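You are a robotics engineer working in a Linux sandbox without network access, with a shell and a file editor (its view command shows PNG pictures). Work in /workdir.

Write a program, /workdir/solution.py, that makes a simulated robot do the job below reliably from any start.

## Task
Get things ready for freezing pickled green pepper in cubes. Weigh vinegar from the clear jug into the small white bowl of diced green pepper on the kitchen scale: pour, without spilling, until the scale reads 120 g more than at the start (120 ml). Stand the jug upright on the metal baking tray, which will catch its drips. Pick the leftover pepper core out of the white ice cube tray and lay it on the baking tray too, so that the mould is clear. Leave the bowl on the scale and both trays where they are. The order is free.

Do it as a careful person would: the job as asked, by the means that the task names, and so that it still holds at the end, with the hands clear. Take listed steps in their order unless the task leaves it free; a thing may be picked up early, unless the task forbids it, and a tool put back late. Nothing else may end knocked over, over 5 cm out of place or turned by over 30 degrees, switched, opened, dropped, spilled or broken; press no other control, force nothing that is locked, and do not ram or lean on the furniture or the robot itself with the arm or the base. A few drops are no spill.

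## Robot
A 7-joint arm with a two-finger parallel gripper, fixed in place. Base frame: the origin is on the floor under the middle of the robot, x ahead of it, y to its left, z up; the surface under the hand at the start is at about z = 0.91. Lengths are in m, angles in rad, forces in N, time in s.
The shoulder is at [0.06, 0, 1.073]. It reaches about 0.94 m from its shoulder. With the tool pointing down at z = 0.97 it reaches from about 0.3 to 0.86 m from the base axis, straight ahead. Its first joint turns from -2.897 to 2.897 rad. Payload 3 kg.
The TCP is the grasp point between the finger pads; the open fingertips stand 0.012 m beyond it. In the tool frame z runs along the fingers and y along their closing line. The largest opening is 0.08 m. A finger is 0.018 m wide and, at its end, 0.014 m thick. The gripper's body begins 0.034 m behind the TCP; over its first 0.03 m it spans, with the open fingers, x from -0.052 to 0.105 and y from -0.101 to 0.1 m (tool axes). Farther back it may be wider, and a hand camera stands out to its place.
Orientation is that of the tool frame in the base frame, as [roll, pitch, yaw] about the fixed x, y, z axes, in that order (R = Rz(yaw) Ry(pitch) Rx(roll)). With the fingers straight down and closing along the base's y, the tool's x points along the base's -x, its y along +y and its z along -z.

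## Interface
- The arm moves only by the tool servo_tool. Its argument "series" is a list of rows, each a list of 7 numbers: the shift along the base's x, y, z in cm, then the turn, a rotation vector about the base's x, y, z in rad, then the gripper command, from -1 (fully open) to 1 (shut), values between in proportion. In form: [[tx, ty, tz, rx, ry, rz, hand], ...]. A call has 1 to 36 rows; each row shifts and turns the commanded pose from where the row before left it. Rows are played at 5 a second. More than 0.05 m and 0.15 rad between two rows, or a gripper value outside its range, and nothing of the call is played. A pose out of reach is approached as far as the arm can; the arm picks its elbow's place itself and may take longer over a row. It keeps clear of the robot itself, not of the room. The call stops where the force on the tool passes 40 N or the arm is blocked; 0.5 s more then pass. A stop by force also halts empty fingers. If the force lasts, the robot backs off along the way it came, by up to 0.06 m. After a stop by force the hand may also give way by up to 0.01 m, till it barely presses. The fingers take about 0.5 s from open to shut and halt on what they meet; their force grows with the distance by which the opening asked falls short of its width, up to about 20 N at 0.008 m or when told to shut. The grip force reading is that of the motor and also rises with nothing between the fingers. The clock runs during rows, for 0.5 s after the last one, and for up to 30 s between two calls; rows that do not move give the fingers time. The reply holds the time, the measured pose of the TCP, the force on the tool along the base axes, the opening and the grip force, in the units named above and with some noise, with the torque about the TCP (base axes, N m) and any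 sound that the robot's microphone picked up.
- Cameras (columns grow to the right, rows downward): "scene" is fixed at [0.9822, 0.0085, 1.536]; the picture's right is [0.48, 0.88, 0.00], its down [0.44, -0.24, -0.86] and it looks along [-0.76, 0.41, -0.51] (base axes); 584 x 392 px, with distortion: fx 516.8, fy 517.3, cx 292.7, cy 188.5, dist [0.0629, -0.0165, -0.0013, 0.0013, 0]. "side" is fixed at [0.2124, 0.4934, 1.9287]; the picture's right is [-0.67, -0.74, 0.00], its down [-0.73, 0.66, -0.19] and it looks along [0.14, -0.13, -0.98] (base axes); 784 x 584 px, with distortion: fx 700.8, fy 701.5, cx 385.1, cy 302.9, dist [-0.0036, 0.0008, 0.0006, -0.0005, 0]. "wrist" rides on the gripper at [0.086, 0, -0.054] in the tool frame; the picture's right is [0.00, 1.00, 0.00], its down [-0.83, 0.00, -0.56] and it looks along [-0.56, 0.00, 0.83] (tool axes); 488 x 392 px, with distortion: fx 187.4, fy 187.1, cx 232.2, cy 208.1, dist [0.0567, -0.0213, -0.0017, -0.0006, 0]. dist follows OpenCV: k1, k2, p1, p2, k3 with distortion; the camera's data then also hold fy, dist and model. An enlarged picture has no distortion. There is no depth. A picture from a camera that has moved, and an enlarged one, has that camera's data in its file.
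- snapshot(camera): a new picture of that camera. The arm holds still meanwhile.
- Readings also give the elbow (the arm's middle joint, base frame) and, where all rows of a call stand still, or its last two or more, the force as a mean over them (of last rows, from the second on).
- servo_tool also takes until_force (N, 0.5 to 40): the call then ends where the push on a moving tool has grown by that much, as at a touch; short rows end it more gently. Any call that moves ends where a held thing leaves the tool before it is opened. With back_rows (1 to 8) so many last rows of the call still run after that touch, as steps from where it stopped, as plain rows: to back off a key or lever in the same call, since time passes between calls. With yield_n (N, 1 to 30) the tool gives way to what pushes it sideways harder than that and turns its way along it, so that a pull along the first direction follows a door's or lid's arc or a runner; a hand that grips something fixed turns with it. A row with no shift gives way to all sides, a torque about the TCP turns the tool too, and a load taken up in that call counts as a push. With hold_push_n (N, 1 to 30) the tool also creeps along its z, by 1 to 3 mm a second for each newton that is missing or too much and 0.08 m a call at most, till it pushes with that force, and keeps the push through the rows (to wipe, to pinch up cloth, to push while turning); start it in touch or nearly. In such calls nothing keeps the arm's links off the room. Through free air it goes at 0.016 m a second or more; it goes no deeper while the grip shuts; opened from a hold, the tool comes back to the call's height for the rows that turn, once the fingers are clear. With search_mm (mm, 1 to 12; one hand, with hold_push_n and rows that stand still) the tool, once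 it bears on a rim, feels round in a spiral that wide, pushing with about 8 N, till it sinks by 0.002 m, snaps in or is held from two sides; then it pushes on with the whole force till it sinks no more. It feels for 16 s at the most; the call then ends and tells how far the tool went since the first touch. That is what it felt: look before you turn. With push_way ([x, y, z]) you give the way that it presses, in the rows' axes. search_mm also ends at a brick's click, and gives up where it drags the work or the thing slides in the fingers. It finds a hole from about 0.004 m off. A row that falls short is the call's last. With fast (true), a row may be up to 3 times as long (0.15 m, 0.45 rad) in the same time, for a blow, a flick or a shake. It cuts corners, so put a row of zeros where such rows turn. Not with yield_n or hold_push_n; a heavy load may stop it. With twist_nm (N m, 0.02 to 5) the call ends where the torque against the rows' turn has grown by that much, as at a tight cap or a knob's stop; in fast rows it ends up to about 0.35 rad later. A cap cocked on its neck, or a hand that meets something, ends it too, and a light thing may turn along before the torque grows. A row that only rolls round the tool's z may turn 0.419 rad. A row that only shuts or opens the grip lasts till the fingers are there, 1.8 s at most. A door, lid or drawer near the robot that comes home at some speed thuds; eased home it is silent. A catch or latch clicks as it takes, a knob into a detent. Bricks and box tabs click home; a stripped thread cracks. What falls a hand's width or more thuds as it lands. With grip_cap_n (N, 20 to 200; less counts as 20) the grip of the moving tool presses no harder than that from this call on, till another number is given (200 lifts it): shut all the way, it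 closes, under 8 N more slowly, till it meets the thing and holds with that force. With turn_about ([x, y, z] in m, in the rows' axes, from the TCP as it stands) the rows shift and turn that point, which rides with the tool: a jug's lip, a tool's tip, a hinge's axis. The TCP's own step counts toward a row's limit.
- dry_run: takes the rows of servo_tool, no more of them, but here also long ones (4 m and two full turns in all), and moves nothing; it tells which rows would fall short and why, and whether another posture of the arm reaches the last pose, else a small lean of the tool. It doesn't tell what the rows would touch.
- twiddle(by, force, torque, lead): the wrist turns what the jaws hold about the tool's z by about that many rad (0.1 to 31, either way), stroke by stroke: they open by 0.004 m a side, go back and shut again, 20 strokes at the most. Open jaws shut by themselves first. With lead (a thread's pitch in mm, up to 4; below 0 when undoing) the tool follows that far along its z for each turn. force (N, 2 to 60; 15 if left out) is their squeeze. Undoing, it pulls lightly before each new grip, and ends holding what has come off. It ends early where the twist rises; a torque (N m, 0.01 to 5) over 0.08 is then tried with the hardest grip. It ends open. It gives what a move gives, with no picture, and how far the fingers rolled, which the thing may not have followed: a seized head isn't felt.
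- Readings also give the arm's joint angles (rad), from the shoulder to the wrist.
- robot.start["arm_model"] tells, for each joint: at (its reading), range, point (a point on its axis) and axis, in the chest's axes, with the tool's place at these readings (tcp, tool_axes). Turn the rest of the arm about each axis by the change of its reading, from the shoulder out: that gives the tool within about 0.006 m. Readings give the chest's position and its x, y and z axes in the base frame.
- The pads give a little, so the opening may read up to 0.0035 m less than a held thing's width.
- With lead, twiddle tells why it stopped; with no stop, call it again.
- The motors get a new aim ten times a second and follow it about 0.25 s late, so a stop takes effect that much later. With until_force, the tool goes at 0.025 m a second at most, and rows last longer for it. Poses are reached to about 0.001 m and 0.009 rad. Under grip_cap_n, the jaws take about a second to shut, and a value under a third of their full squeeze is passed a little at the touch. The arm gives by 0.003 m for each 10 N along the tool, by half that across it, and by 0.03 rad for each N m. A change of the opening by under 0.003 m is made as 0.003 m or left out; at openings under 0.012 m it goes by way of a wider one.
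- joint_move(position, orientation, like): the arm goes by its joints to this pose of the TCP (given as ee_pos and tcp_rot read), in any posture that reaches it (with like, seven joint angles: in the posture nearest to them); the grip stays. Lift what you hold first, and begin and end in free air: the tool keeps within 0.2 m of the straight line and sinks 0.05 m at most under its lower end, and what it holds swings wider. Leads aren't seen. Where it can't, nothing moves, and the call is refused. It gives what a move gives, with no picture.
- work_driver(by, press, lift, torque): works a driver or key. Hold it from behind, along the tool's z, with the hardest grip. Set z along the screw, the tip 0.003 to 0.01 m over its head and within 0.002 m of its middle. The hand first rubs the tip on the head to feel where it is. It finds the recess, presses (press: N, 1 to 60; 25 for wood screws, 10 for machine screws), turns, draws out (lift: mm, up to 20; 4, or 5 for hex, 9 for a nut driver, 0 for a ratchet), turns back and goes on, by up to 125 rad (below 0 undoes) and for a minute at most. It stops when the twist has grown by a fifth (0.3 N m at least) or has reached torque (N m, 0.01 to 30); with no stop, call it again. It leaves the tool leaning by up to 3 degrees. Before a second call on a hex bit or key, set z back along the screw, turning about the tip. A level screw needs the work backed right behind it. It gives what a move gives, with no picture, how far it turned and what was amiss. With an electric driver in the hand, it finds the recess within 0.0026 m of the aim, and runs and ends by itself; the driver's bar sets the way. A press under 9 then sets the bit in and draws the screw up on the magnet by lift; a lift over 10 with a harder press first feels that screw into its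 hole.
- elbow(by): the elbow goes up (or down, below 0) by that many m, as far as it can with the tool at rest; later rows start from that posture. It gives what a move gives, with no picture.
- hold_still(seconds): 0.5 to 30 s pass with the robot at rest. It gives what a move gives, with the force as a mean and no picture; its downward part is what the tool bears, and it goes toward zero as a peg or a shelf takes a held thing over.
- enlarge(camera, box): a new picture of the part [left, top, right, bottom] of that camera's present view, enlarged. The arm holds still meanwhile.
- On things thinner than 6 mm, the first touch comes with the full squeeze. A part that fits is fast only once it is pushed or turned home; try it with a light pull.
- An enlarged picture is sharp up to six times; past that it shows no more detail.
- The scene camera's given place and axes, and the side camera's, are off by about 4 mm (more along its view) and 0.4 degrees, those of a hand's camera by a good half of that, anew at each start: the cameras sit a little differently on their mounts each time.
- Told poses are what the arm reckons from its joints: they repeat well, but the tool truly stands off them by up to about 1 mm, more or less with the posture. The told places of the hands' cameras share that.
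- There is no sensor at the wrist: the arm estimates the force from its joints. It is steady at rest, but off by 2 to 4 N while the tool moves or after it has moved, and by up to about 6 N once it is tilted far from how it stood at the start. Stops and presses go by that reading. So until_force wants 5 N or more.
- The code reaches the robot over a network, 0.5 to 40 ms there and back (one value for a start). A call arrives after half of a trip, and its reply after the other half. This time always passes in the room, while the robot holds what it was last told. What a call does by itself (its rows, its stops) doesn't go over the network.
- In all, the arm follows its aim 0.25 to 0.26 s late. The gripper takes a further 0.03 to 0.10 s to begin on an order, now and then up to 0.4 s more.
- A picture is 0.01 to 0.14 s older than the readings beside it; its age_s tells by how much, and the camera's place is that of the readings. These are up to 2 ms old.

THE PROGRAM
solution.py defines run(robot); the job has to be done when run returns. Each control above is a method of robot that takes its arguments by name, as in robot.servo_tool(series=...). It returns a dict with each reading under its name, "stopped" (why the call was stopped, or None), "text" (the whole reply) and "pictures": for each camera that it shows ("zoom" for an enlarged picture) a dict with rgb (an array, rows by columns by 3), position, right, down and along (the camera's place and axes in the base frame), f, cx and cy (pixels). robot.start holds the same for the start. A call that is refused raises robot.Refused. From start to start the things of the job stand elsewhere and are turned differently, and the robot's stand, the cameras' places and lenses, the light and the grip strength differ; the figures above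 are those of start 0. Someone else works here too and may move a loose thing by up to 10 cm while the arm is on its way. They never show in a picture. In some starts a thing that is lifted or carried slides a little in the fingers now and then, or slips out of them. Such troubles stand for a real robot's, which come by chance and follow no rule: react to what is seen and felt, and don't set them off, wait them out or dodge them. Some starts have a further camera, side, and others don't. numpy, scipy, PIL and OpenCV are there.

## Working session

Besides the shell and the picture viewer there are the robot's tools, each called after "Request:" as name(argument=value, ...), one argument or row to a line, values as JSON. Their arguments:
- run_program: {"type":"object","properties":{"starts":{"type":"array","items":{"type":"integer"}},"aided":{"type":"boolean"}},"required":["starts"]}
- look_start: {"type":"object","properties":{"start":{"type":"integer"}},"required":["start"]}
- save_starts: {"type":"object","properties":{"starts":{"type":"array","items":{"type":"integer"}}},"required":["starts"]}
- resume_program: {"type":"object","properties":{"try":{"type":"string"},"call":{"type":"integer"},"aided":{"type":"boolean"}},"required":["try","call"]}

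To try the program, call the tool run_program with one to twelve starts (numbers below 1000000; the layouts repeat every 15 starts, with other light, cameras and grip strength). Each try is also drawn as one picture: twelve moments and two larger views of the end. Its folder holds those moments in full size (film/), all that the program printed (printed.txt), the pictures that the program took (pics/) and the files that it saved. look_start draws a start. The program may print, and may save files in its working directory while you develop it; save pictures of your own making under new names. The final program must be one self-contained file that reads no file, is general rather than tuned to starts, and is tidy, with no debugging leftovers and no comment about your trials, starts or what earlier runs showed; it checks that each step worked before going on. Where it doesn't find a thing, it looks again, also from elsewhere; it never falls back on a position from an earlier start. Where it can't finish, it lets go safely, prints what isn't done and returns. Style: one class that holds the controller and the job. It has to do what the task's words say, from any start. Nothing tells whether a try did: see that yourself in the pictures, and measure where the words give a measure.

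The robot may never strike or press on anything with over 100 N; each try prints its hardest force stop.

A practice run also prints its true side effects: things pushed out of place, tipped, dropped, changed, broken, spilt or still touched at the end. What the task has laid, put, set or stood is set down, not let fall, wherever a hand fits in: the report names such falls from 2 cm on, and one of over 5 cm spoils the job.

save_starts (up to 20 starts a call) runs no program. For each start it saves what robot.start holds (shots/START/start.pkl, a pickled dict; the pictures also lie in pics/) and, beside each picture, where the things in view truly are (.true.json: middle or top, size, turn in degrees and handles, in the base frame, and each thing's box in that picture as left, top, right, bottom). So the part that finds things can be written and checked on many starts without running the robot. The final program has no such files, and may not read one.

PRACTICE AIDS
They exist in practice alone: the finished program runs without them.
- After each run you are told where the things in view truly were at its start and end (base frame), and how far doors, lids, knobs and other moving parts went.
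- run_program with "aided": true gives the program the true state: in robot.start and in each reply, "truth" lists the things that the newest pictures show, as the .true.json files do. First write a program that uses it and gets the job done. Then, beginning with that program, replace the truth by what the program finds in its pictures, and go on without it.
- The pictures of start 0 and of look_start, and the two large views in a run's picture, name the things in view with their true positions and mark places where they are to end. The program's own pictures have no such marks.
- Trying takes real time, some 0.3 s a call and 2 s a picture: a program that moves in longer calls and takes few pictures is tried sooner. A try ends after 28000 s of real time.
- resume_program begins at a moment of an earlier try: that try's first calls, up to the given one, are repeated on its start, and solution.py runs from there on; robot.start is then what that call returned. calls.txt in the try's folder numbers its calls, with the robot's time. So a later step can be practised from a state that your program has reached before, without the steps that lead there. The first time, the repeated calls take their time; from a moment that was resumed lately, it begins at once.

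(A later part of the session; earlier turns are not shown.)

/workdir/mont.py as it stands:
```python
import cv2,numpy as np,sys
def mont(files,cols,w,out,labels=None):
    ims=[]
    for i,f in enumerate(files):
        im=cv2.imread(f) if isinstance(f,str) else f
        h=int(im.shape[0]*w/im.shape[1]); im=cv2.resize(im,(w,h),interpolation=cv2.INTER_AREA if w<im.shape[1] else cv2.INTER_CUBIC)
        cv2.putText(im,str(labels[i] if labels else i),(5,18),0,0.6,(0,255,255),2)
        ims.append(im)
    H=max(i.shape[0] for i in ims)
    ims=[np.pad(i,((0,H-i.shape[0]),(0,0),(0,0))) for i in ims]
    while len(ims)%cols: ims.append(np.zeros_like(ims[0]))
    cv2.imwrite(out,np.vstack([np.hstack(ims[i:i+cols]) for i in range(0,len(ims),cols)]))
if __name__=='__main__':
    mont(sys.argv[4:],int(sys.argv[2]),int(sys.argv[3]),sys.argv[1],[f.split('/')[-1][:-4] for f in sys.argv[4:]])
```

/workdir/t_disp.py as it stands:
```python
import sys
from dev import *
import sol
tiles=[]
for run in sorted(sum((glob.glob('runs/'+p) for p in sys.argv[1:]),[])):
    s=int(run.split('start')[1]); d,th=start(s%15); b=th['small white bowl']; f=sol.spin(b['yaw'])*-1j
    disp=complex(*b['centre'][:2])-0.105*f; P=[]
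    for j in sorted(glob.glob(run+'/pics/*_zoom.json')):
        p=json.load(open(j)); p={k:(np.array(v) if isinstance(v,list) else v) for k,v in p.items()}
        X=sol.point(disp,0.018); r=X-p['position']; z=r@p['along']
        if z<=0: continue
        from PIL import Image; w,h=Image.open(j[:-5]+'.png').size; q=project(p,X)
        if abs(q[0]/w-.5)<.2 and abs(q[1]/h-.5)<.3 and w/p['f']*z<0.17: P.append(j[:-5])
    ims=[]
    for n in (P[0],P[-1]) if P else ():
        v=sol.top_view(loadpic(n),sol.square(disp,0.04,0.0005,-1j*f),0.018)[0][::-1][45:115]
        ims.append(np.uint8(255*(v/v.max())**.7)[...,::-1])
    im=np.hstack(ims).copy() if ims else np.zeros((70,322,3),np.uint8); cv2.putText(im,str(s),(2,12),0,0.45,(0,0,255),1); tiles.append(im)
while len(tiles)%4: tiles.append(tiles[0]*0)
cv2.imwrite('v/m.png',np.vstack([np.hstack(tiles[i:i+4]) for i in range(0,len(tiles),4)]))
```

Request:
run_program(
  starts=[145,146,147,148,149,150,151,152,153,154],
)

```text
start 145: the program ran to its end; ended at 153 s after 183 calls; force stops 0; side effects: none; picture: runs/075_start145/film.png
truly, at the start (base frame, m): measuring jug middle [0.688, -0.112, 0.982], turned 5.0 degrees; small white bowl middle [0.732, 0.11, 0.961], turned 90.0 degrees; tray top [0.398, -0.179, 0.914], turned -10.0 degrees; red pepper core middle [0.423, 0.188, 0.958], turned 175.0 degrees; ice cube tray middle [0.432, 0.17, 0.926], turned -180.0 degrees; freezer door middle [0.298, 0.628, 1.265], turned to 0.0 degrees (shut 0.0, open 112.0)
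truly, at the end (base frame, m): measuring jug middle [0.34, -0.182, 0.986], turned -100.0 degrees; small white bowl middle [0.732, 0.11, 0.961], turned 90.0 degrees; tray top [0.398, -0.179, 0.914], turned -10.0 degrees; red pepper core middle [0.48, -0.193, 0.931], turned 173.0 degrees; kitchen scale tare button middle [0.626, 0.055, 0.929], slid to -0.0 (shut 0.0, open 0.002); green pepper chunk middle [0.718, 0.111, 0.935], turned -149.0 degrees; green pepper chunk middle [0.729, 0.087, 0.935], turned -5.0 degrees; kitchen scale middle [0.712, 0.11, 0.919], turned -90.0 degrees; green pepper chunk middle [0.761, 0.113, 0.935], turned -31.0 degrees; ice cube tray middle [0.432, 0.17, 0.926], turned -180.0 degrees; dish soap flip lid middle [0.812, -0.25, 1.129], turned to -0.0 degrees (shut 0.0, open 150.0)
truly, parts that move: freezer door turns from 0 (shut) to 112 (open) degrees: 0 at the start, 0 to 0 on the way, 0 at the end; kitchen scale tare button slides from 0 (shut) to 2 (open) mm: -0 at the start, -0 to -0 on the way, -0 at the end; dish soap flip lid turns from 0 (shut) to 150 (open) degrees: -0 at the start, -0 to -0 on the way, -0 at the end; top sink unit drawer slides from 0 (shut) to 475 (open) mm: 0 at the start, 0 to 0 on the way, 0 at the end; second sink unit drawer slides from 0 (shut) to 475 (open) mm: 0 at the start, 0 to 0 on the way, 0 at the end; tap spout turns from 0 (shut) to 60 (open) degrees: 0 at the start, 0 to 0 on the way, 0 at the end
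The scale reads 119 g more than at the start.

start 146: the program ran to its end; ended at 148 s after 165 calls; force stops 0; side effects: none; picture: runs/075_start146/film.png
truly, at the start (base frame, m): measuring jug middle [0.634, -0.084, 0.982], turned 110.0 degrees; small white bowl middle [0.703, 0.16, 0.961], turned 90.0 degrees; tray top [0.384, -0.082, 0.914], turned 109.0 degrees; red pepper core middle [0.394, 0.239, 0.958], turned 175.0 degrees; baking tray middle [0.384, -0.082, 0.919], turned 109.0 degrees
truly, at the end (base frame, m): measuring jug middle [0.366, -0.038, 0.986], turned -96.0 degrees; small white bowl middle [0.703, 0.16, 0.961], turned 90.0 degrees; tray top [0.384, -0.082, 0.914], turned 109.0 degrees; red pepper core middle [0.406, -0.162, 0.931], turned 172.0 degrees; kitchen scale tare button middle [0.597, 0.105, 0.929], slid to -0.0 (shut 0.0, open 0.002); green pepper chunk middle [0.675, 0.16, 0.935], turned 161.0 degrees; green pepper chunk middle [0.688, 0.138, 0.935], turned -150.0 degrees; green pepper chunk middle [0.699, 0.186, 0.935], turned 107.0 degrees; green pepper chunk middle [0.705, 0.16, 0.935], turned -75.0 degrees; kitchen scale middle [0.683, 0.16, 0.919], turned -90.0 degrees; green pepper chunk middle [0.728, 0.166, 0.935], turned -39.0 degrees; ice cube tray middle [0.403, 0.22, 0.926], turned -180.0 degrees; top sink unit drawer middle [0.526, 0.08, 0.788], slid to 0.0 (shut 0.0, open 0.475); dish soap flip lid middle [0.783, -0.2, 1.129], turned to -0.0 degrees (shut 0.0, open 150.0); baking tray middle [0.384, -0.082, 0.919], turned 109.0 degrees
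truly, parts that move: kitchen scale tare button slides from 0 (shut) to 2 (open) mm: -0 at the start, -0 to -0 on the way, -0 at the end; dish soap flip lid turns from 0 (shut) to 150 (open) degrees: -0 at the start, -0 to -0 on the way, -0 at the end; top sink unit drawer slides from 0 (shut) to 475 (open) mm: 0 at the start, 0 to 0 on the way, 0 at the end; second sink unit drawer slides from 0 (shut) to 475 (open) mm: 0 at the start, 0 to 0 on the way, 0 at the end; tap spout turns from 0 (shut) to 60 (open) degrees: 0 at the start, 0 to 0 on the way, 0 at the end
The scale reads 120 g more than at the start.

start 147: the program ran to its end; ended at 586 s after 652 calls; force stops 0; side effects: jug tipped; spilled 237 ml or g; jug was dropped, not set down; something was spilt; picture: runs/075_start147/film.png
truly, at the start (base frame, m): measuring jug middle [0.677, 0.343, 0.982], turned -161.0 degrees; small white bowl middle [0.477, 0.633, 0.961], turned 135.0 degrees; tray top [0.431, 0.18, 0.914], turned -124.0 degrees; red pepper core middle [0.203, 0.47, 0.958], turned -140.0 degrees; baking tray middle [0.431, 0.18, 0.919], turned -124.0 degrees; tap spout middle [0.941, 0.12, 1.182], turned to 0.0 degrees (shut 0.0, open 60.0)
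truly, at the end (base frame, m): measuring jug middle [0.652, 0.479, 0.958], turned 73.0 degrees; small white bowl middle [0.476, 0.634, 0.961], turned 135.0 degrees; tray top [0.431, 0.18, 0.914], turned -124.0 degrees; red pepper core middle [0.478, 0.252, 0.931], turned -142.0 degrees; kitchen scale tare button middle [0.441, 0.519, 0.929], slid to -0.0 (shut 0.0, open 0.002); green pepper chunk middle [0.475, 0.603, 0.935], turned -94.0 degrees; green pepper chunk middle [0.448, 0.621, 0.935], turned -149.0 degrees; green pepper chunk middle [0.502, 0.617, 0.935], turned -36.0 degrees; kitchen scale middle [0.463, 0.619, 0.919], turned -45.0 degrees; ice cube tray middle [0.223, 0.463, 0.926], turned -135.0 degrees; green pepper chunk middle [0.451, 0.65, 0.935], turned 152.0 degrees; green pepper chunk middle [0.504, 0.649, 0.935], turned 23.0 degrees; baking tray middle [0.431, 0.18, 0.919], turned -124.0 degrees; dish soap flip lid middle [0.788, 0.436, 1.128], turned to 2.5 degrees (shut 0.0, open 150.0); dish soap middle [0.789, 0.436, 1.017]
truly, parts that move: tap spout turns from 0 (shut) to 60 (open) degrees: 0 at the start, 0 to 0 on the way, 0 at the end; kitchen scale tare button slides from 0 (shut) to 2 (open) mm: -0 at the start, -0 to -0 on the way, -0 at the end; dish soap flip lid turns from 0 (shut) to 150 (open) degrees: -0 at the start, -0 to 2.5 on the way, 2.5 at the end
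Not done: weighing the vinegar and standing the jug on the baking tray (the jug is not to be seen).
The scale reads 0 g more than at the start.

start 148: the program ran to its end; ended at 224 s after 241 calls; force stops 0; side effects: none; picture: runs/075_start148/film.png
truly, at the start (base frame, m): measuring jug middle [0.596, 0.296, 0.982], turned -148.0 degrees; small white bowl middle [0.472, 0.557, 0.961], turned 135.0 degrees; tray top [0.395, 0.182, 0.914], turned 135.0 degrees; red pepper core middle [0.198, 0.394, 0.958], turned -140.0 degrees; baking tray middle [0.395, 0.182, 0.919], turned 135.0 degrees; dish soap flip lid middle [0.783, 0.359, 1.129], turned to -0.0 degrees (shut 0.0, open 150.0); kitchen scale tare button middle [0.436, 0.443, 0.929], slid to -0.0 (shut 0.0, open 0.002); ice cube tray middle [0.218, 0.387, 0.926], turned -135.0 degrees
truly, at the end (base frame, m): measuring jug middle [0.444, 0.13, 0.986], turned -56.0 degrees; small white bowl middle [0.472, 0.557, 0.961], turned 135.0 degrees; tray top [0.395, 0.182, 0.914], turned 135.0 degrees; red pepper core middle [0.333, 0.24, 0.931], turned -141.0 degrees; kitchen scale tare button middle [0.436, 0.443, 0.929], slid to -0.0 (shut 0.0, open 0.002); green pepper chunk middle [0.446, 0.541, 0.935], turned -150.0 degrees; green pepper chunk middle [0.469, 0.529, 0.935], turned -100.0 degrees; green pepper chunk middle [0.493, 0.521, 0.935], turned -144.0 degrees; green pepper chunk middle [0.447, 0.577, 0.935], turned 154.0 degrees; kitchen scale middle [0.458, 0.543, 0.919], turned -45.0 degrees; green pepper chunk middle [0.497, 0.569, 0.935], turned -8.0 degrees; ice cube tray middle [0.218, 0.388, 0.926], turned -135.0 degrees; baking tray middle [0.395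, 0.182, 0.919], turned 135.0 degrees; dish soap flip lid middle [0.783, 0.359, 1.129], turned to -0.0 degrees (shut 0.0, open 150.0)
truly, parts that move: dish soap flip lid turns from 0 (shut) to 150 (open) degrees: -0 at the start, -0 to -0 on the way, -0 at the end; kitchen scale tare button slides from 0 (shut) to 2 (open) mm: -0 at the start, -0 to -0 on the way, -0 at the end; tap spout turns from 0 (shut) to 60 (open) degrees: 0 at the start, 0 to 0 on the way, 0 at the end
The scale reads 120 g more than at the start.

start 149: the program ran to its end; ended at 172 s after 198 calls; force stops 0; side effects: none; picture: runs/075_start149/film.png
truly, at the start (base frame, m): measuring jug middle [0.277, 0.71, 0.982], turned 80.0 degrees; small white bowl middle [0.09, 0.778, 0.961], turned -180.0 degrees; tray top [0.3, 0.458, 0.914], turned -180.0 degrees; red pepper core middle [0.012, 0.469, 0.958], turned -95.0 degrees
truly, at the end (base frame, m): measuring jug middle [0.374, 0.452, 0.986], turned -20.0 degrees; small white bowl middle [0.09, 0.778, 0.961], turned -180.0 degrees; tray top [0.3, 0.458, 0.914], turned -180.0 degrees; red pepper core middle [0.215, 0.456, 0.931], turned -97.0 degrees; kitchen scale tare button middle [0.145, 0.672, 0.929], slid to -0.0 (shut 0.0, open 0.002); green pepper chunk middle [0.079, 0.744, 0.935], turned -103.0 degrees; green pepper chunk middle [0.103, 0.754, 0.935], turned -79.0 degrees; green pepper chunk middle [0.1, 0.773, 0.935], turned 24.0 degrees; green pepper chunk middle [0.061, 0.773, 0.935], turned -163.0 degrees; kitchen scale middle [0.09, 0.758, 0.919], turned 0.0 degrees; green pepper chunk middle [0.086, 0.797, 0.935], turned 49.0 degrees; ice cube tray middle [0.03, 0.478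, 0.926], turned -90.0 degrees; baking tray middle [0.3, 0.458, 0.919], turned -180.0 degrees; dish soap flip lid middle [0.45, 0.858, 1.129], turned to -0.0 degrees (shut 0.0, open 150.0)
truly, parts that move: kitchen scale tare button slides from 0 (shut) to 2 (open) mm: -0 at the start, -0 to -0 on the way, -0 at the end; dish soap flip lid turns from 0 (shut) to 150 (open) degrees: -0 at the start, -0 to -0 on the way, -0 at the end
The scale reads 120 g more than at the start.

start 150: the program ran to its end; ended at 154 s after 176 calls; force stops 0; side effects: none; picture: runs/075_start150/film.png
truly, at the start (base frame, m): measuring jug middle [0.576, 0.4, 0.982], turned -140.0 degrees; small white bowl middle [0.422, 0.653, 0.961], turned 135.0 degrees; tray top [0.315, 0.27, 0.914], turned 39.0 degrees; red pepper core middle [0.148, 0.489, 0.958], turned -140.0 degrees; baking tray middle [0.315, 0.27, 0.919], turned 39.0 degrees; ice cube tray middle [0.168, 0.483, 0.926], turned -135.0 degrees; kitchen scale tare button middle [0.386, 0.539, 0.929], slid to -0.0 (shut 0.0, open 0.002)
truly, at the end (base frame, m): measuring jug middle [0.278, 0.223, 0.986], turned -47.0 degrees; small white bowl middle [0.422, 0.653, 0.961], turned 135.0 degrees; tray top [0.315, 0.27, 0.914], turned 39.0 degrees; red pepper core middle [0.382, 0.322, 0.931], turned -139.0 degrees; kitchen scale tare button middle [0.386, 0.539, 0.929], slid to -0.0 (shut 0.0, open 0.002); green pepper chunk middle [0.404, 0.625, 0.935], turned -98.0 degrees; green pepper chunk middle [0.389, 0.66, 0.935], turned -143.0 degrees; green pepper chunk middle [0.434, 0.64, 0.935], turned -44.0 degrees; kitchen scale middle [0.408, 0.639, 0.919], turned -45.0 degrees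; green pepper chunk middle [0.418, 0.676, 0.935], turned 164.0 degrees; green pepper chunk middle [0.441, 0.672, 0.935], turned 13.0 degrees; ice cube tray middle [0.168, 0.483, 0.926], turned -135.0 degrees; baking tray middle [0.315, 0.27, 0.919], turned 39.0 degrees; dish soap flip lid middle [0.733, 0.454, 1.129], turned to -0.0 degrees (shut 0.0, open 150.0)
truly, parts that move: kitchen scale tare button slides from 0 (shut) to 2 (open) mm: -0 at the start, -0 to -0 on the way, -0 at the end; dish soap flip lid turns from 0 (shut) to 150 (open) degrees: -0 at the start, -0 to -0 on the way, -0 at the end; freezer door turns from 0 (shut) to 112 (open) degrees: 0 at the start, 0 to 0 on the way, 0 at the end
The scale reads 121 g more than at the start.

start 151: the program ran to its end; ended at 145 s after 180 calls; force stops 0; side effects: none; picture: runs/075_start151/film.png
truly, at the start (base frame, m): measuring jug middle [0.552, 0.332, 0.982], turned -42.0 degrees; small white bowl middle [0.421, 0.577, 0.961], turned 135.0 degrees; tray top [0.356, 0.222, 0.914], turned -32.0 degrees; red pepper core middle [0.147, 0.414, 0.958], turned -140.0 degrees; baking tray middle [0.356, 0.222, 0.919], turned -32.0 degrees; ice cube tray middle [0.167, 0.407, 0.926], turned -135.0 degrees; kitchen scale tare button middle [0.385, 0.463, 0.929], slid to -0.0 (shut 0.0, open 0.002)
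truly, at the end (base frame, m): measuring jug middle [0.412, 0.181, 0.986], turned -51.0 degrees; small white bowl middle [0.421, 0.577, 0.961], turned 135.0 degrees; tray top [0.356, 0.222, 0.914], turned -32.0 degrees; red pepper core middle [0.283, 0.265, 0.931], turned -141.0 degrees; kitchen scale tare button middle [0.385, 0.463, 0.929], slid to -0.0 (shut 0.0, open 0.002); green pepper chunk middle [0.413, 0.534, 0.935], turned -89.0 degrees; green pepper chunk middle [0.397, 0.579, 0.936], turned -147.0 degrees; green pepper chunk middle [0.424, 0.556, 0.935], turned -37.0 degrees; green pepper chunk middle [0.437, 0.576, 0.935], turned 3.0 degrees; kitchen scale middle [0.407, 0.563, 0.919], turned -45.0 degrees; green pepper chunk middle [0.408, 0.609, 0.935], turned 159.0 degrees; ice cube tray middle [0.167, 0.407, 0.926], turned -135.0 degrees; baking tray middle [0.356, 0.222, 0.919], turned -32.0 degrees; dish soap flip lid middle [0.732, 0.379, 1.129], turned to -0.0 degrees (shut 0.0, open 150.0)
truly, parts that move: kitchen scale tare button slides from 0 (shut) to 2 (open) mm: -0 at the start, -0 to -0 on the way, -0 at the end; dish soap flip lid turns from 0 (shut) to 150 (open) degrees: -0 at the start, -0 to -0 on the way, -0 at the end; tap spout turns from 0 (shut) to 60 (open) degrees: 0 at the start, 0 to 0 on the way, 0 at the end
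The scale reads 119 g more than at the start.

start 152: the program ran to its end; ended at 142 s after 169 calls; force stops 0; side effects: none; picture: runs/075_start152/film.png
truly, at the start (base frame, m): measuring jug middle [0.57, 0.424, 0.982], turned -4.0 degrees; small white bowl middle [0.45, 0.676, 0.961], turned 135.0 degrees; tray top [0.414, 0.218, 0.916], turned -59.0 degrees; red pepper core middle [0.176, 0.513, 0.958], turned -140.0 degrees; ice cube tray middle [0.195, 0.506, 0.926], turned -135.0 degrees
truly, at the end (base frame, m): measuring jug middle [0.451, 0.158, 0.989], turned -48.0 degrees; small white bowl middle [0.45, 0.676, 0.961], turned 135.0 degrees; tray top [0.414, 0.218, 0.916], turned -59.0 degrees; red pepper core middle [0.37, 0.291, 0.932], turned -141.0 degrees; kitchen scale tare button middle [0.414, 0.562, 0.929], slid to -0.0 (shut 0.0, open 0.002); kitchen scale middle [0.436, 0.662, 0.919], turned -45.0 degrees; green pepper chunk middle [0.459, 0.684, 0.935], turned 3.0 degrees; ice cube tray middle [0.195, 0.506, 0.926], turned -135.0 degrees; dish soap flip lid middle [0.76, 0.477, 1.129], turned to -0.0 degrees (shut 0.0, open 150.0)
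truly, parts that move: kitchen scale tare button slides from 0 (shut) to 2 (open) mm: -0 at the start, -0 to -0 on the way, -0 at the end; dish soap flip lid turns from 0 (shut) to 150 (open) degrees: -0 at the start, -0 to -0 on the way, -0 at the end; tap spout turns from 0 (shut) to 60 (open) degrees: 0 at the start, 0 to 0 on the way, 0 at the end
The scale reads 120 g more than at the start.

start 153: the program ran to its end; ended at 156 s after 189 calls; force stops 0; side effects: none; picture: runs/075_start153/film.png
truly, at the start (base frame, m): measuring jug middle [0.575, 0.439, 0.982], turned 137.0 degrees; small white bowl middle [0.421, 0.654, 0.961], turned 135.0 degrees; tray top [0.315, 0.318, 0.914], turned 53.0 degrees; red pepper core middle [0.147, 0.491, 0.958], turned -140.0 degrees; freezer door middle [-0.233, 0.655, 1.265], turned to 0.0 degrees (shut 0.0, open 112.0); ice cube tray middle [0.166, 0.484, 0.926], turned -135.0 degrees
truly, at the end (base frame, m): measuring jug middle [0.293, 0.26, 0.986], turned -47.0 degrees; small white bowl middle [0.421, 0.654, 0.961], turned 135.0 degrees; tray top [0.315, 0.318, 0.914], turned 53.0 degrees; red pepper core middle [0.366, 0.389, 0.931], turned -141.0 degrees; kitchen scale tare button middle [0.385, 0.54, 0.929], slid to -0.0 (shut 0.0, open 0.002); green pepper chunk middle [0.408, 0.615, 0.935], turned -94.0 degrees; green pepper chunk middle [0.419, 0.64, 0.935], turned -43.0 degrees; green pepper chunk middle [0.404, 0.659, 0.935], turned -155.0 degrees; kitchen scale middle [0.407, 0.64, 0.919], turned -45.0 degrees; green pepper chunk middle [0.407, 0.682, 0.935], turned 162.0 degrees; green pepper chunk middle [0.45, 0.663, 0.935], turned 23.0 degrees; ice cube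 tray middle [0.166, 0.484, 0.926], turned -135.0 degrees; baking tray middle [0.315, 0.318, 0.919], turned 53.0 degrees; dish soap flip lid middle [0.732, 0.456, 1.129], turned to -0.0 degrees (shut 0.0, open 150.0); top sink unit drawer middle [0.351, 0.393, 0.788], slid to 0.0 (shut 0.0, open 0.475)
truly, parts that move: freezer door turns from 0 (shut) to 112 (open) degrees: 0 at the start, 0 to 0 on the way, 0 at the end; kitchen scale tare button slides from 0 (shut) to 2 (open) mm: -0 at the start, -0 to -0 on the way, -0 at the end; top sink unit drawer slides from 0 (shut) to 475 (open) mm: 0 at the start, 0 to 0 on the way, 0 at the end; second sink unit drawer slides from 0 (shut) to 475 (open) mm: 0 at the start, 0 to 0 on the way, 0 at the end; dish soap flip lid turns from 0 (shut) to 150 (open) degrees: -0 at the start, -0 to -0 on the way, -0 at the end
The scale reads 121 g more than at the start.

start 154: the program ran to its end; ended at 185 s after 199 calls; force stops 0; side effects: none; picture: runs/075_start154/film.png
truly, at the start (base frame, m): measuring jug middle [0.606, 0.324, 0.982], turned -81.0 degrees; small white bowl middle [0.429, 0.584, 0.961], turned 135.0 degrees; tray top [0.363, 0.153, 0.914], turned -44.0 degrees; red pepper core middle [0.154, 0.421, 0.958], turned -140.0 degrees; baking tray middle [0.363, 0.153, 0.919], turned -44.0 degrees; dish soap flip lid middle [0.739, 0.386, 1.129], turned to -0.0 degrees (shut 0.0, open 150.0)
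truly, at the end (base frame, m): measuring jug middle [0.329, 0.187, 0.986], turned -51.0 degrees; small white bowl middle [0.429, 0.584, 0.961], turned 135.0 degrees; tray top [0.363, 0.153, 0.914], turned -44.0 degrees; red pepper core middle [0.425, 0.092, 0.931], turned -141.0 degrees; kitchen scale tare button middle [0.392, 0.47, 0.929], slid to -0.0 (shut 0.0, open 0.002); green pepper chunk middle [0.399, 0.574, 0.935], turned -147.0 degrees; green pepper chunk middle [0.428, 0.556, 0.935], turned -95.0 degrees; green pepper chunk middle [0.407, 0.595, 0.935], turned 152.0 degrees; green pepper chunk middle [0.444, 0.58, 0.935], turned -17.0 degrees; kitchen scale middle [0.414, 0.57, 0.919], turned -45.0 degrees; green pepper chunk middle [0.453, 0.605, 0.935], turned 17.0 degrees; ice cube tray middle [0.174, 0.414, 0.926], turned -135.0 degrees; dish soap flip lid middle [0.739, 0.386, 1.129], turned to -0.0 degrees (shut 0.0, open 150.0); baking tray middle [0.363, 0.153, 0.919], turned -44.0 degrees
truly, parts that move: dish soap flip lid turns from 0 (shut) to 150 (open) degrees: -0 at the start, -0 to -0 on the way, -0 at the end; kitchen scale tare button slides from 0 (shut) to 2 (open) mm: -0 at the start, -0 to -0 on the way, -0 at the end; tap spout turns from 0 (shut) to 60 (open) degrees: 0 at the start, 0 to 0 on the way, 0 at the end
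The scale reads 120 g more than at the start.
```

```bash
cd /workdir; python3 t_disp.py '075_*'; cp v/m.png v/d75.png; sed -n 40,100p runs/075_start147/calls.txt | tr '\n' ';'; echo; ls runs/075_start147/pics | grep png | head -60 | tr '\n' ' '; echo; python3 t_piv.py '075_*'
```

```text
40 46.8 s enlarge;41 49.2 s servo_tool;42 49.2 s enlarge;43 49.5 s snapshot;44 49.5 s snapshot;45 49.5 s snapshot;46 51.2 s dry_run;47 55.7 s servo_tool;48 56.4 s servo_tool;49 56.4 s enlarge;50 57.6 s servo_tool;51 58.3 s servo_tool;52 58.3 s snapshot;53 60.6 s servo_tool;54 63.3 s servo_tool;55 65.2 s servo_tool;56 67.9 s servo_tool;57 69.0 s servo_tool;58 70.7 s servo_tool;59 77.6 s servo_tool;60 82.2 s servo_tool;61 82.2 s enlarge;62 83.5 s servo_tool;63 83.5 s enlarge;64 83.6 s enlarge;65 85.4 s servo_tool;66 85.4 s enlarge;67 87.1 s servo_tool;68 89.6 s servo_tool;69 89.6 s enlarge;70 89.7 s enlarge;71 90.9 s servo_tool;72 91.6 s servo_tool;73 91.6 s enlarge;74 92.4 s servo_tool;75 92.4 s enlarge;76 93.3 s servo_tool;77 93.3 s enlarge;78 94.1 s servo_tool;79 94.1 s enlarge;80 94.8 s servo_tool;81 94.8 s enlarge;82 95.7 s servo_tool;83 95.8 s enlarge;84 96.5 s servo_tool;85 96.5 s enlarge;86 97.2 s servo_tool;87 97.2 s enlarge;88 97.3 s enlarge;89 97.3 s enlarge;90 98.2 s servo_tool;91 99.2 s hold_still;92 99.2 s enlarge;93 100.3 s hold_still;94 100.3 s enlarge;95 100.3 s enlarge;96 100.5 s enlarge;97 101.5 s servo_tool;98 104.1 s servo_tool;99 105.6 s servo_tool;100 106.9 s servo_tool;
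000_scene.png 000_side.png 000_wrist.png 001_wrist.png 006_wrist.png 007_zoom.png 008_zoom.png 009_zoom.png 010_scene.png 011_wrist.png 012_zoom.png 014_zoom.png 015_zoom.png 019_zoom.png 038_zoom.png 039_zoom.png 041_wrist.png 042_zoom.png 044_zoom.png 047_zoom.png 049_zoom.png 050_scene.png 051_wrist.png 052_side.png 057_zoom.png 060_wrist.png 072_zoom.png 075_zoom.png 076_zoom.png 078_zoom.png 082_zoom.png 083_zoom.png 086_zoom.png 088_zoom.png 090_zoom.png 092_zoom.png 095_zoom.png 097_zoom.png 099_zoom.png 101_zoom.png 102_zoom.png 103_zoom.png 106_zoom.png 109_zoom.png 110_zoom.png 111_zoom.png 121_zoom.png 123_scene.png 124_wrist.png 126_scene.png 127_wrist.png 130_scene.png 131_wrist.png 133_scene.png 134_wrist.png 136_scene.png 137_wrist.png 139_zoom.png 141_zoom.png 143_zoom.png 
075_start145 -46>80/8 -36>79/8 -35>79/8 -15>80/7 -13>79/9 -17>79/8 -17>79/9 -34>79/10
075_start146 -36>70/4 -26>70/4 -26>69/7 -5>70/6 -3>69/6 -6>68/6 -7>69/6 -23>69/6
075_start147 -49>83/15 -39>83/14 -39>83/14 -22>65/21 -22>67/18
075_start148 -43>76/6 -32>77/13 -32>77/13 -11>62/16 -11>62/15 -16>60/21 -41>74/1 -29>75/-1 -29>75/-1 -9>73/2 -7>73/3 -11>73/3 -11>73/3 -27>73/2
075_start149 -46>81/7 -35>81/7 -35>80/10 -17>80/9 -14>80/10 -18>80/10 -18>80/8 -35>81/7
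075_start150 -42>76/7 -32>76/7 -32>76/6 -12>75/8 -10>75/8 -13>74/8 -12>74/8 -29>74/14
075_start151 -34>68/4 -24>69/3 -24>69/3 -4>67/5 -2>67/5 -5>67/4 -5>67/5 -22>67/4
075_start152 -36>70/8 -26>70/7 -26>70/7 -7>70/8 -4>69/8 -7>69/8 -8>69/8 -24>68/13
075_start153 -42>77/8 -32>77/10 -32>76/12 -13>75/16 -10>75/14 -13>76/10 -14>76/10 -30>75/13
075_start154 -37>71/2 -27>72/2 -27>72/2 -7>70/3 -4>70/3 -8>70/4 -8>70/4 -26>71/3
```

View /workdir/runs/075_start147/film.png

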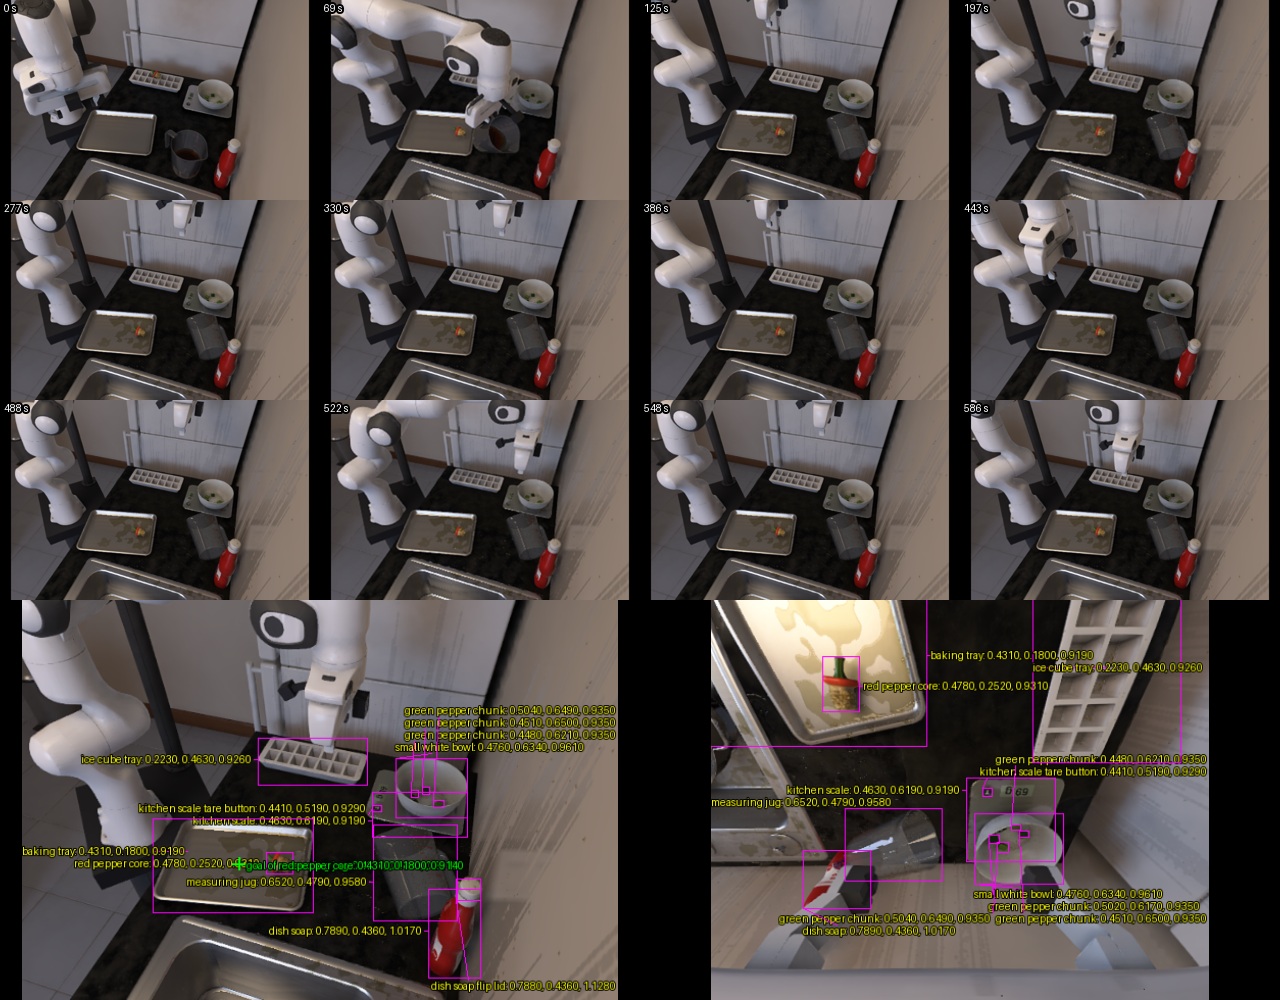

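View /workdir/runs/075_start148/film.png

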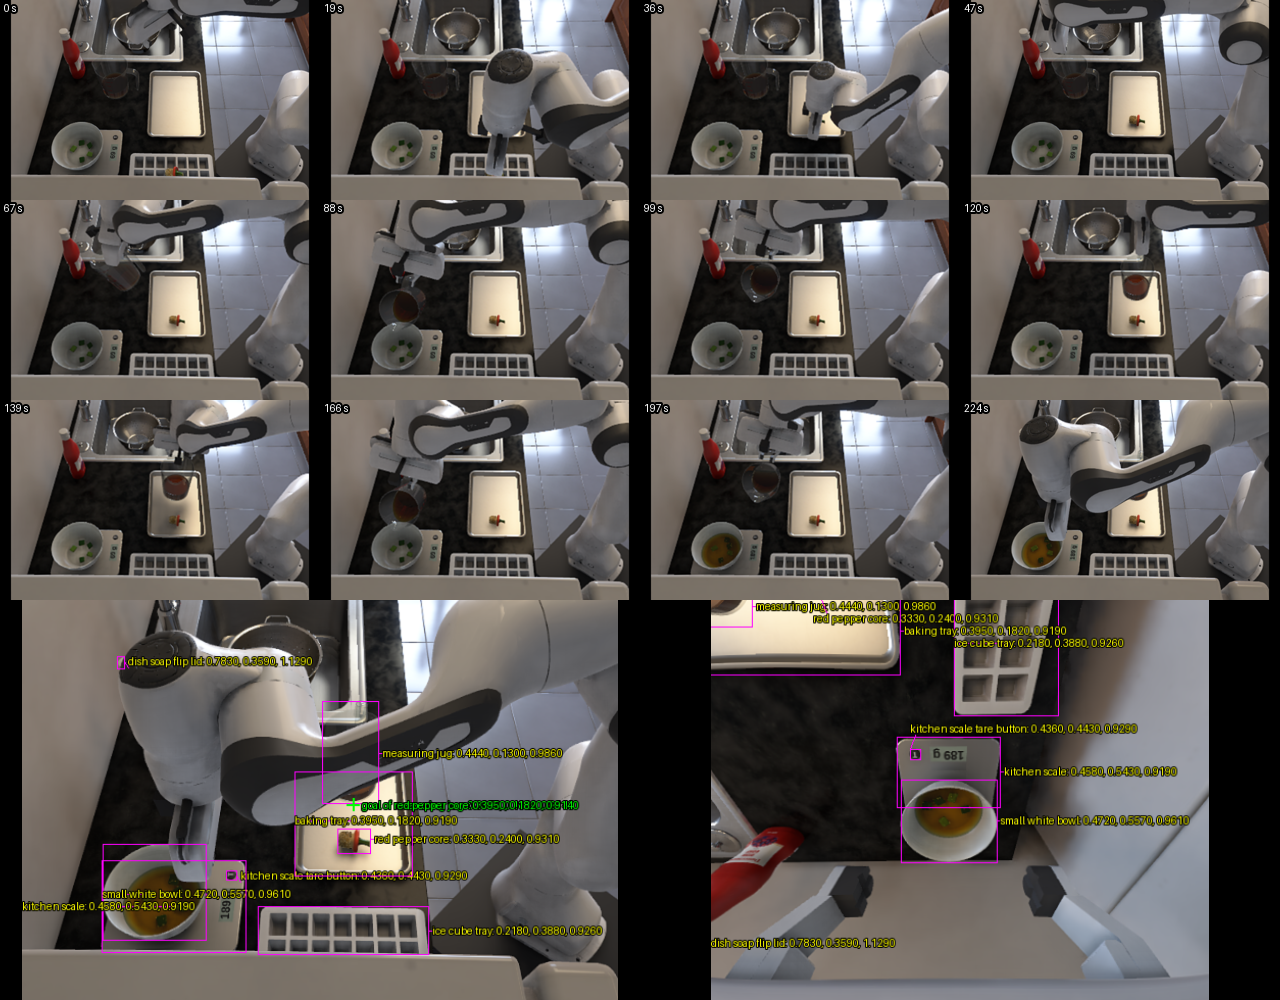

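View /workdir/v/d75.png

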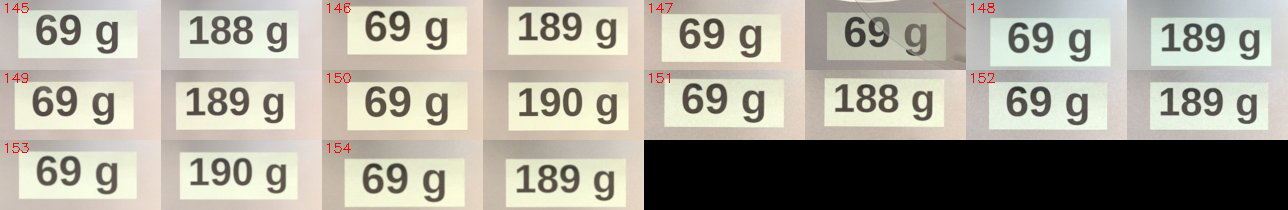

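```bash
cd /workdir && sed -n 100,112p runs/075_start147/calls.txt | tr '\n' ';'; cd runs/075_start147/pics && python3 ../../../mont.py /workdir/v/a147.png 4 320 060_wrist.png 072_zoom.png 076_zoom.png 078_zoom.png 082_zoom.png 097_zoom.png 101_zoom.png 102_zoom.png 103_zoom.png 106_zoom.png 109_zoom.png 110_zoom.png 111_zoom.png 121_zoom.png 123_scene.png 124_wrist.png; cd /workdir; python3 t_143.py runs/075_start147 072 076 078 082 102 103
```

```text
100 106.9 s servo_tool;101 109.8 s servo_tool;102 110.6 s servo_tool;103 111.3 s servo_tool;104 111.3 s enlarge;105 113.7 s servo_tool;106 113.7 s snapshot;107 113.8 s snapshot;108 115.8 s servo_tool;109 115.9 s snapshot;110 115.9 s snapshot;111 118.4 s servo_tool;112 119.1 s servo_tool;072 hand pitch -43.7 narrow True 0.7 [ 81.9 -12.2  -8.2  -0.5] wide True 0.7 [ 81.9 -12.2  -8.2  -0.5]
076 hand pitch -43.6 narrow True 0.68 [ 82.3 -13.4  -9.4  -0.8] wide True 0.68 [ 82.3 -13.4  -9.4  -0.8]
078 hand pitch -48.6 narrow True 0.58 [ 83.1 -13.   -8.6  -0.8] wide True 0.58 [ 83.2 -13.   -8.6  -0.8]
082 hand pitch -38.5 narrow True 0.38 [ 83.2 -13.4  -7.1  -0.5] wide True 0.38 [ 83.2 -13.4  -7.1  -0.5]
102 hand pitch -79.1 narrow False 0.0 [ 83.2 -13.4  -7.1  -0.5] wide False 0.0 [ 83.2 -13.4  -7.1  -0.5]
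103 hand pitch -55.4 narrow False 0.0 [ 83.2 -13.4  -7.1  -0.5] wide False 0.0 [ 83.2 -13.4  -7.1  -0.5]
```

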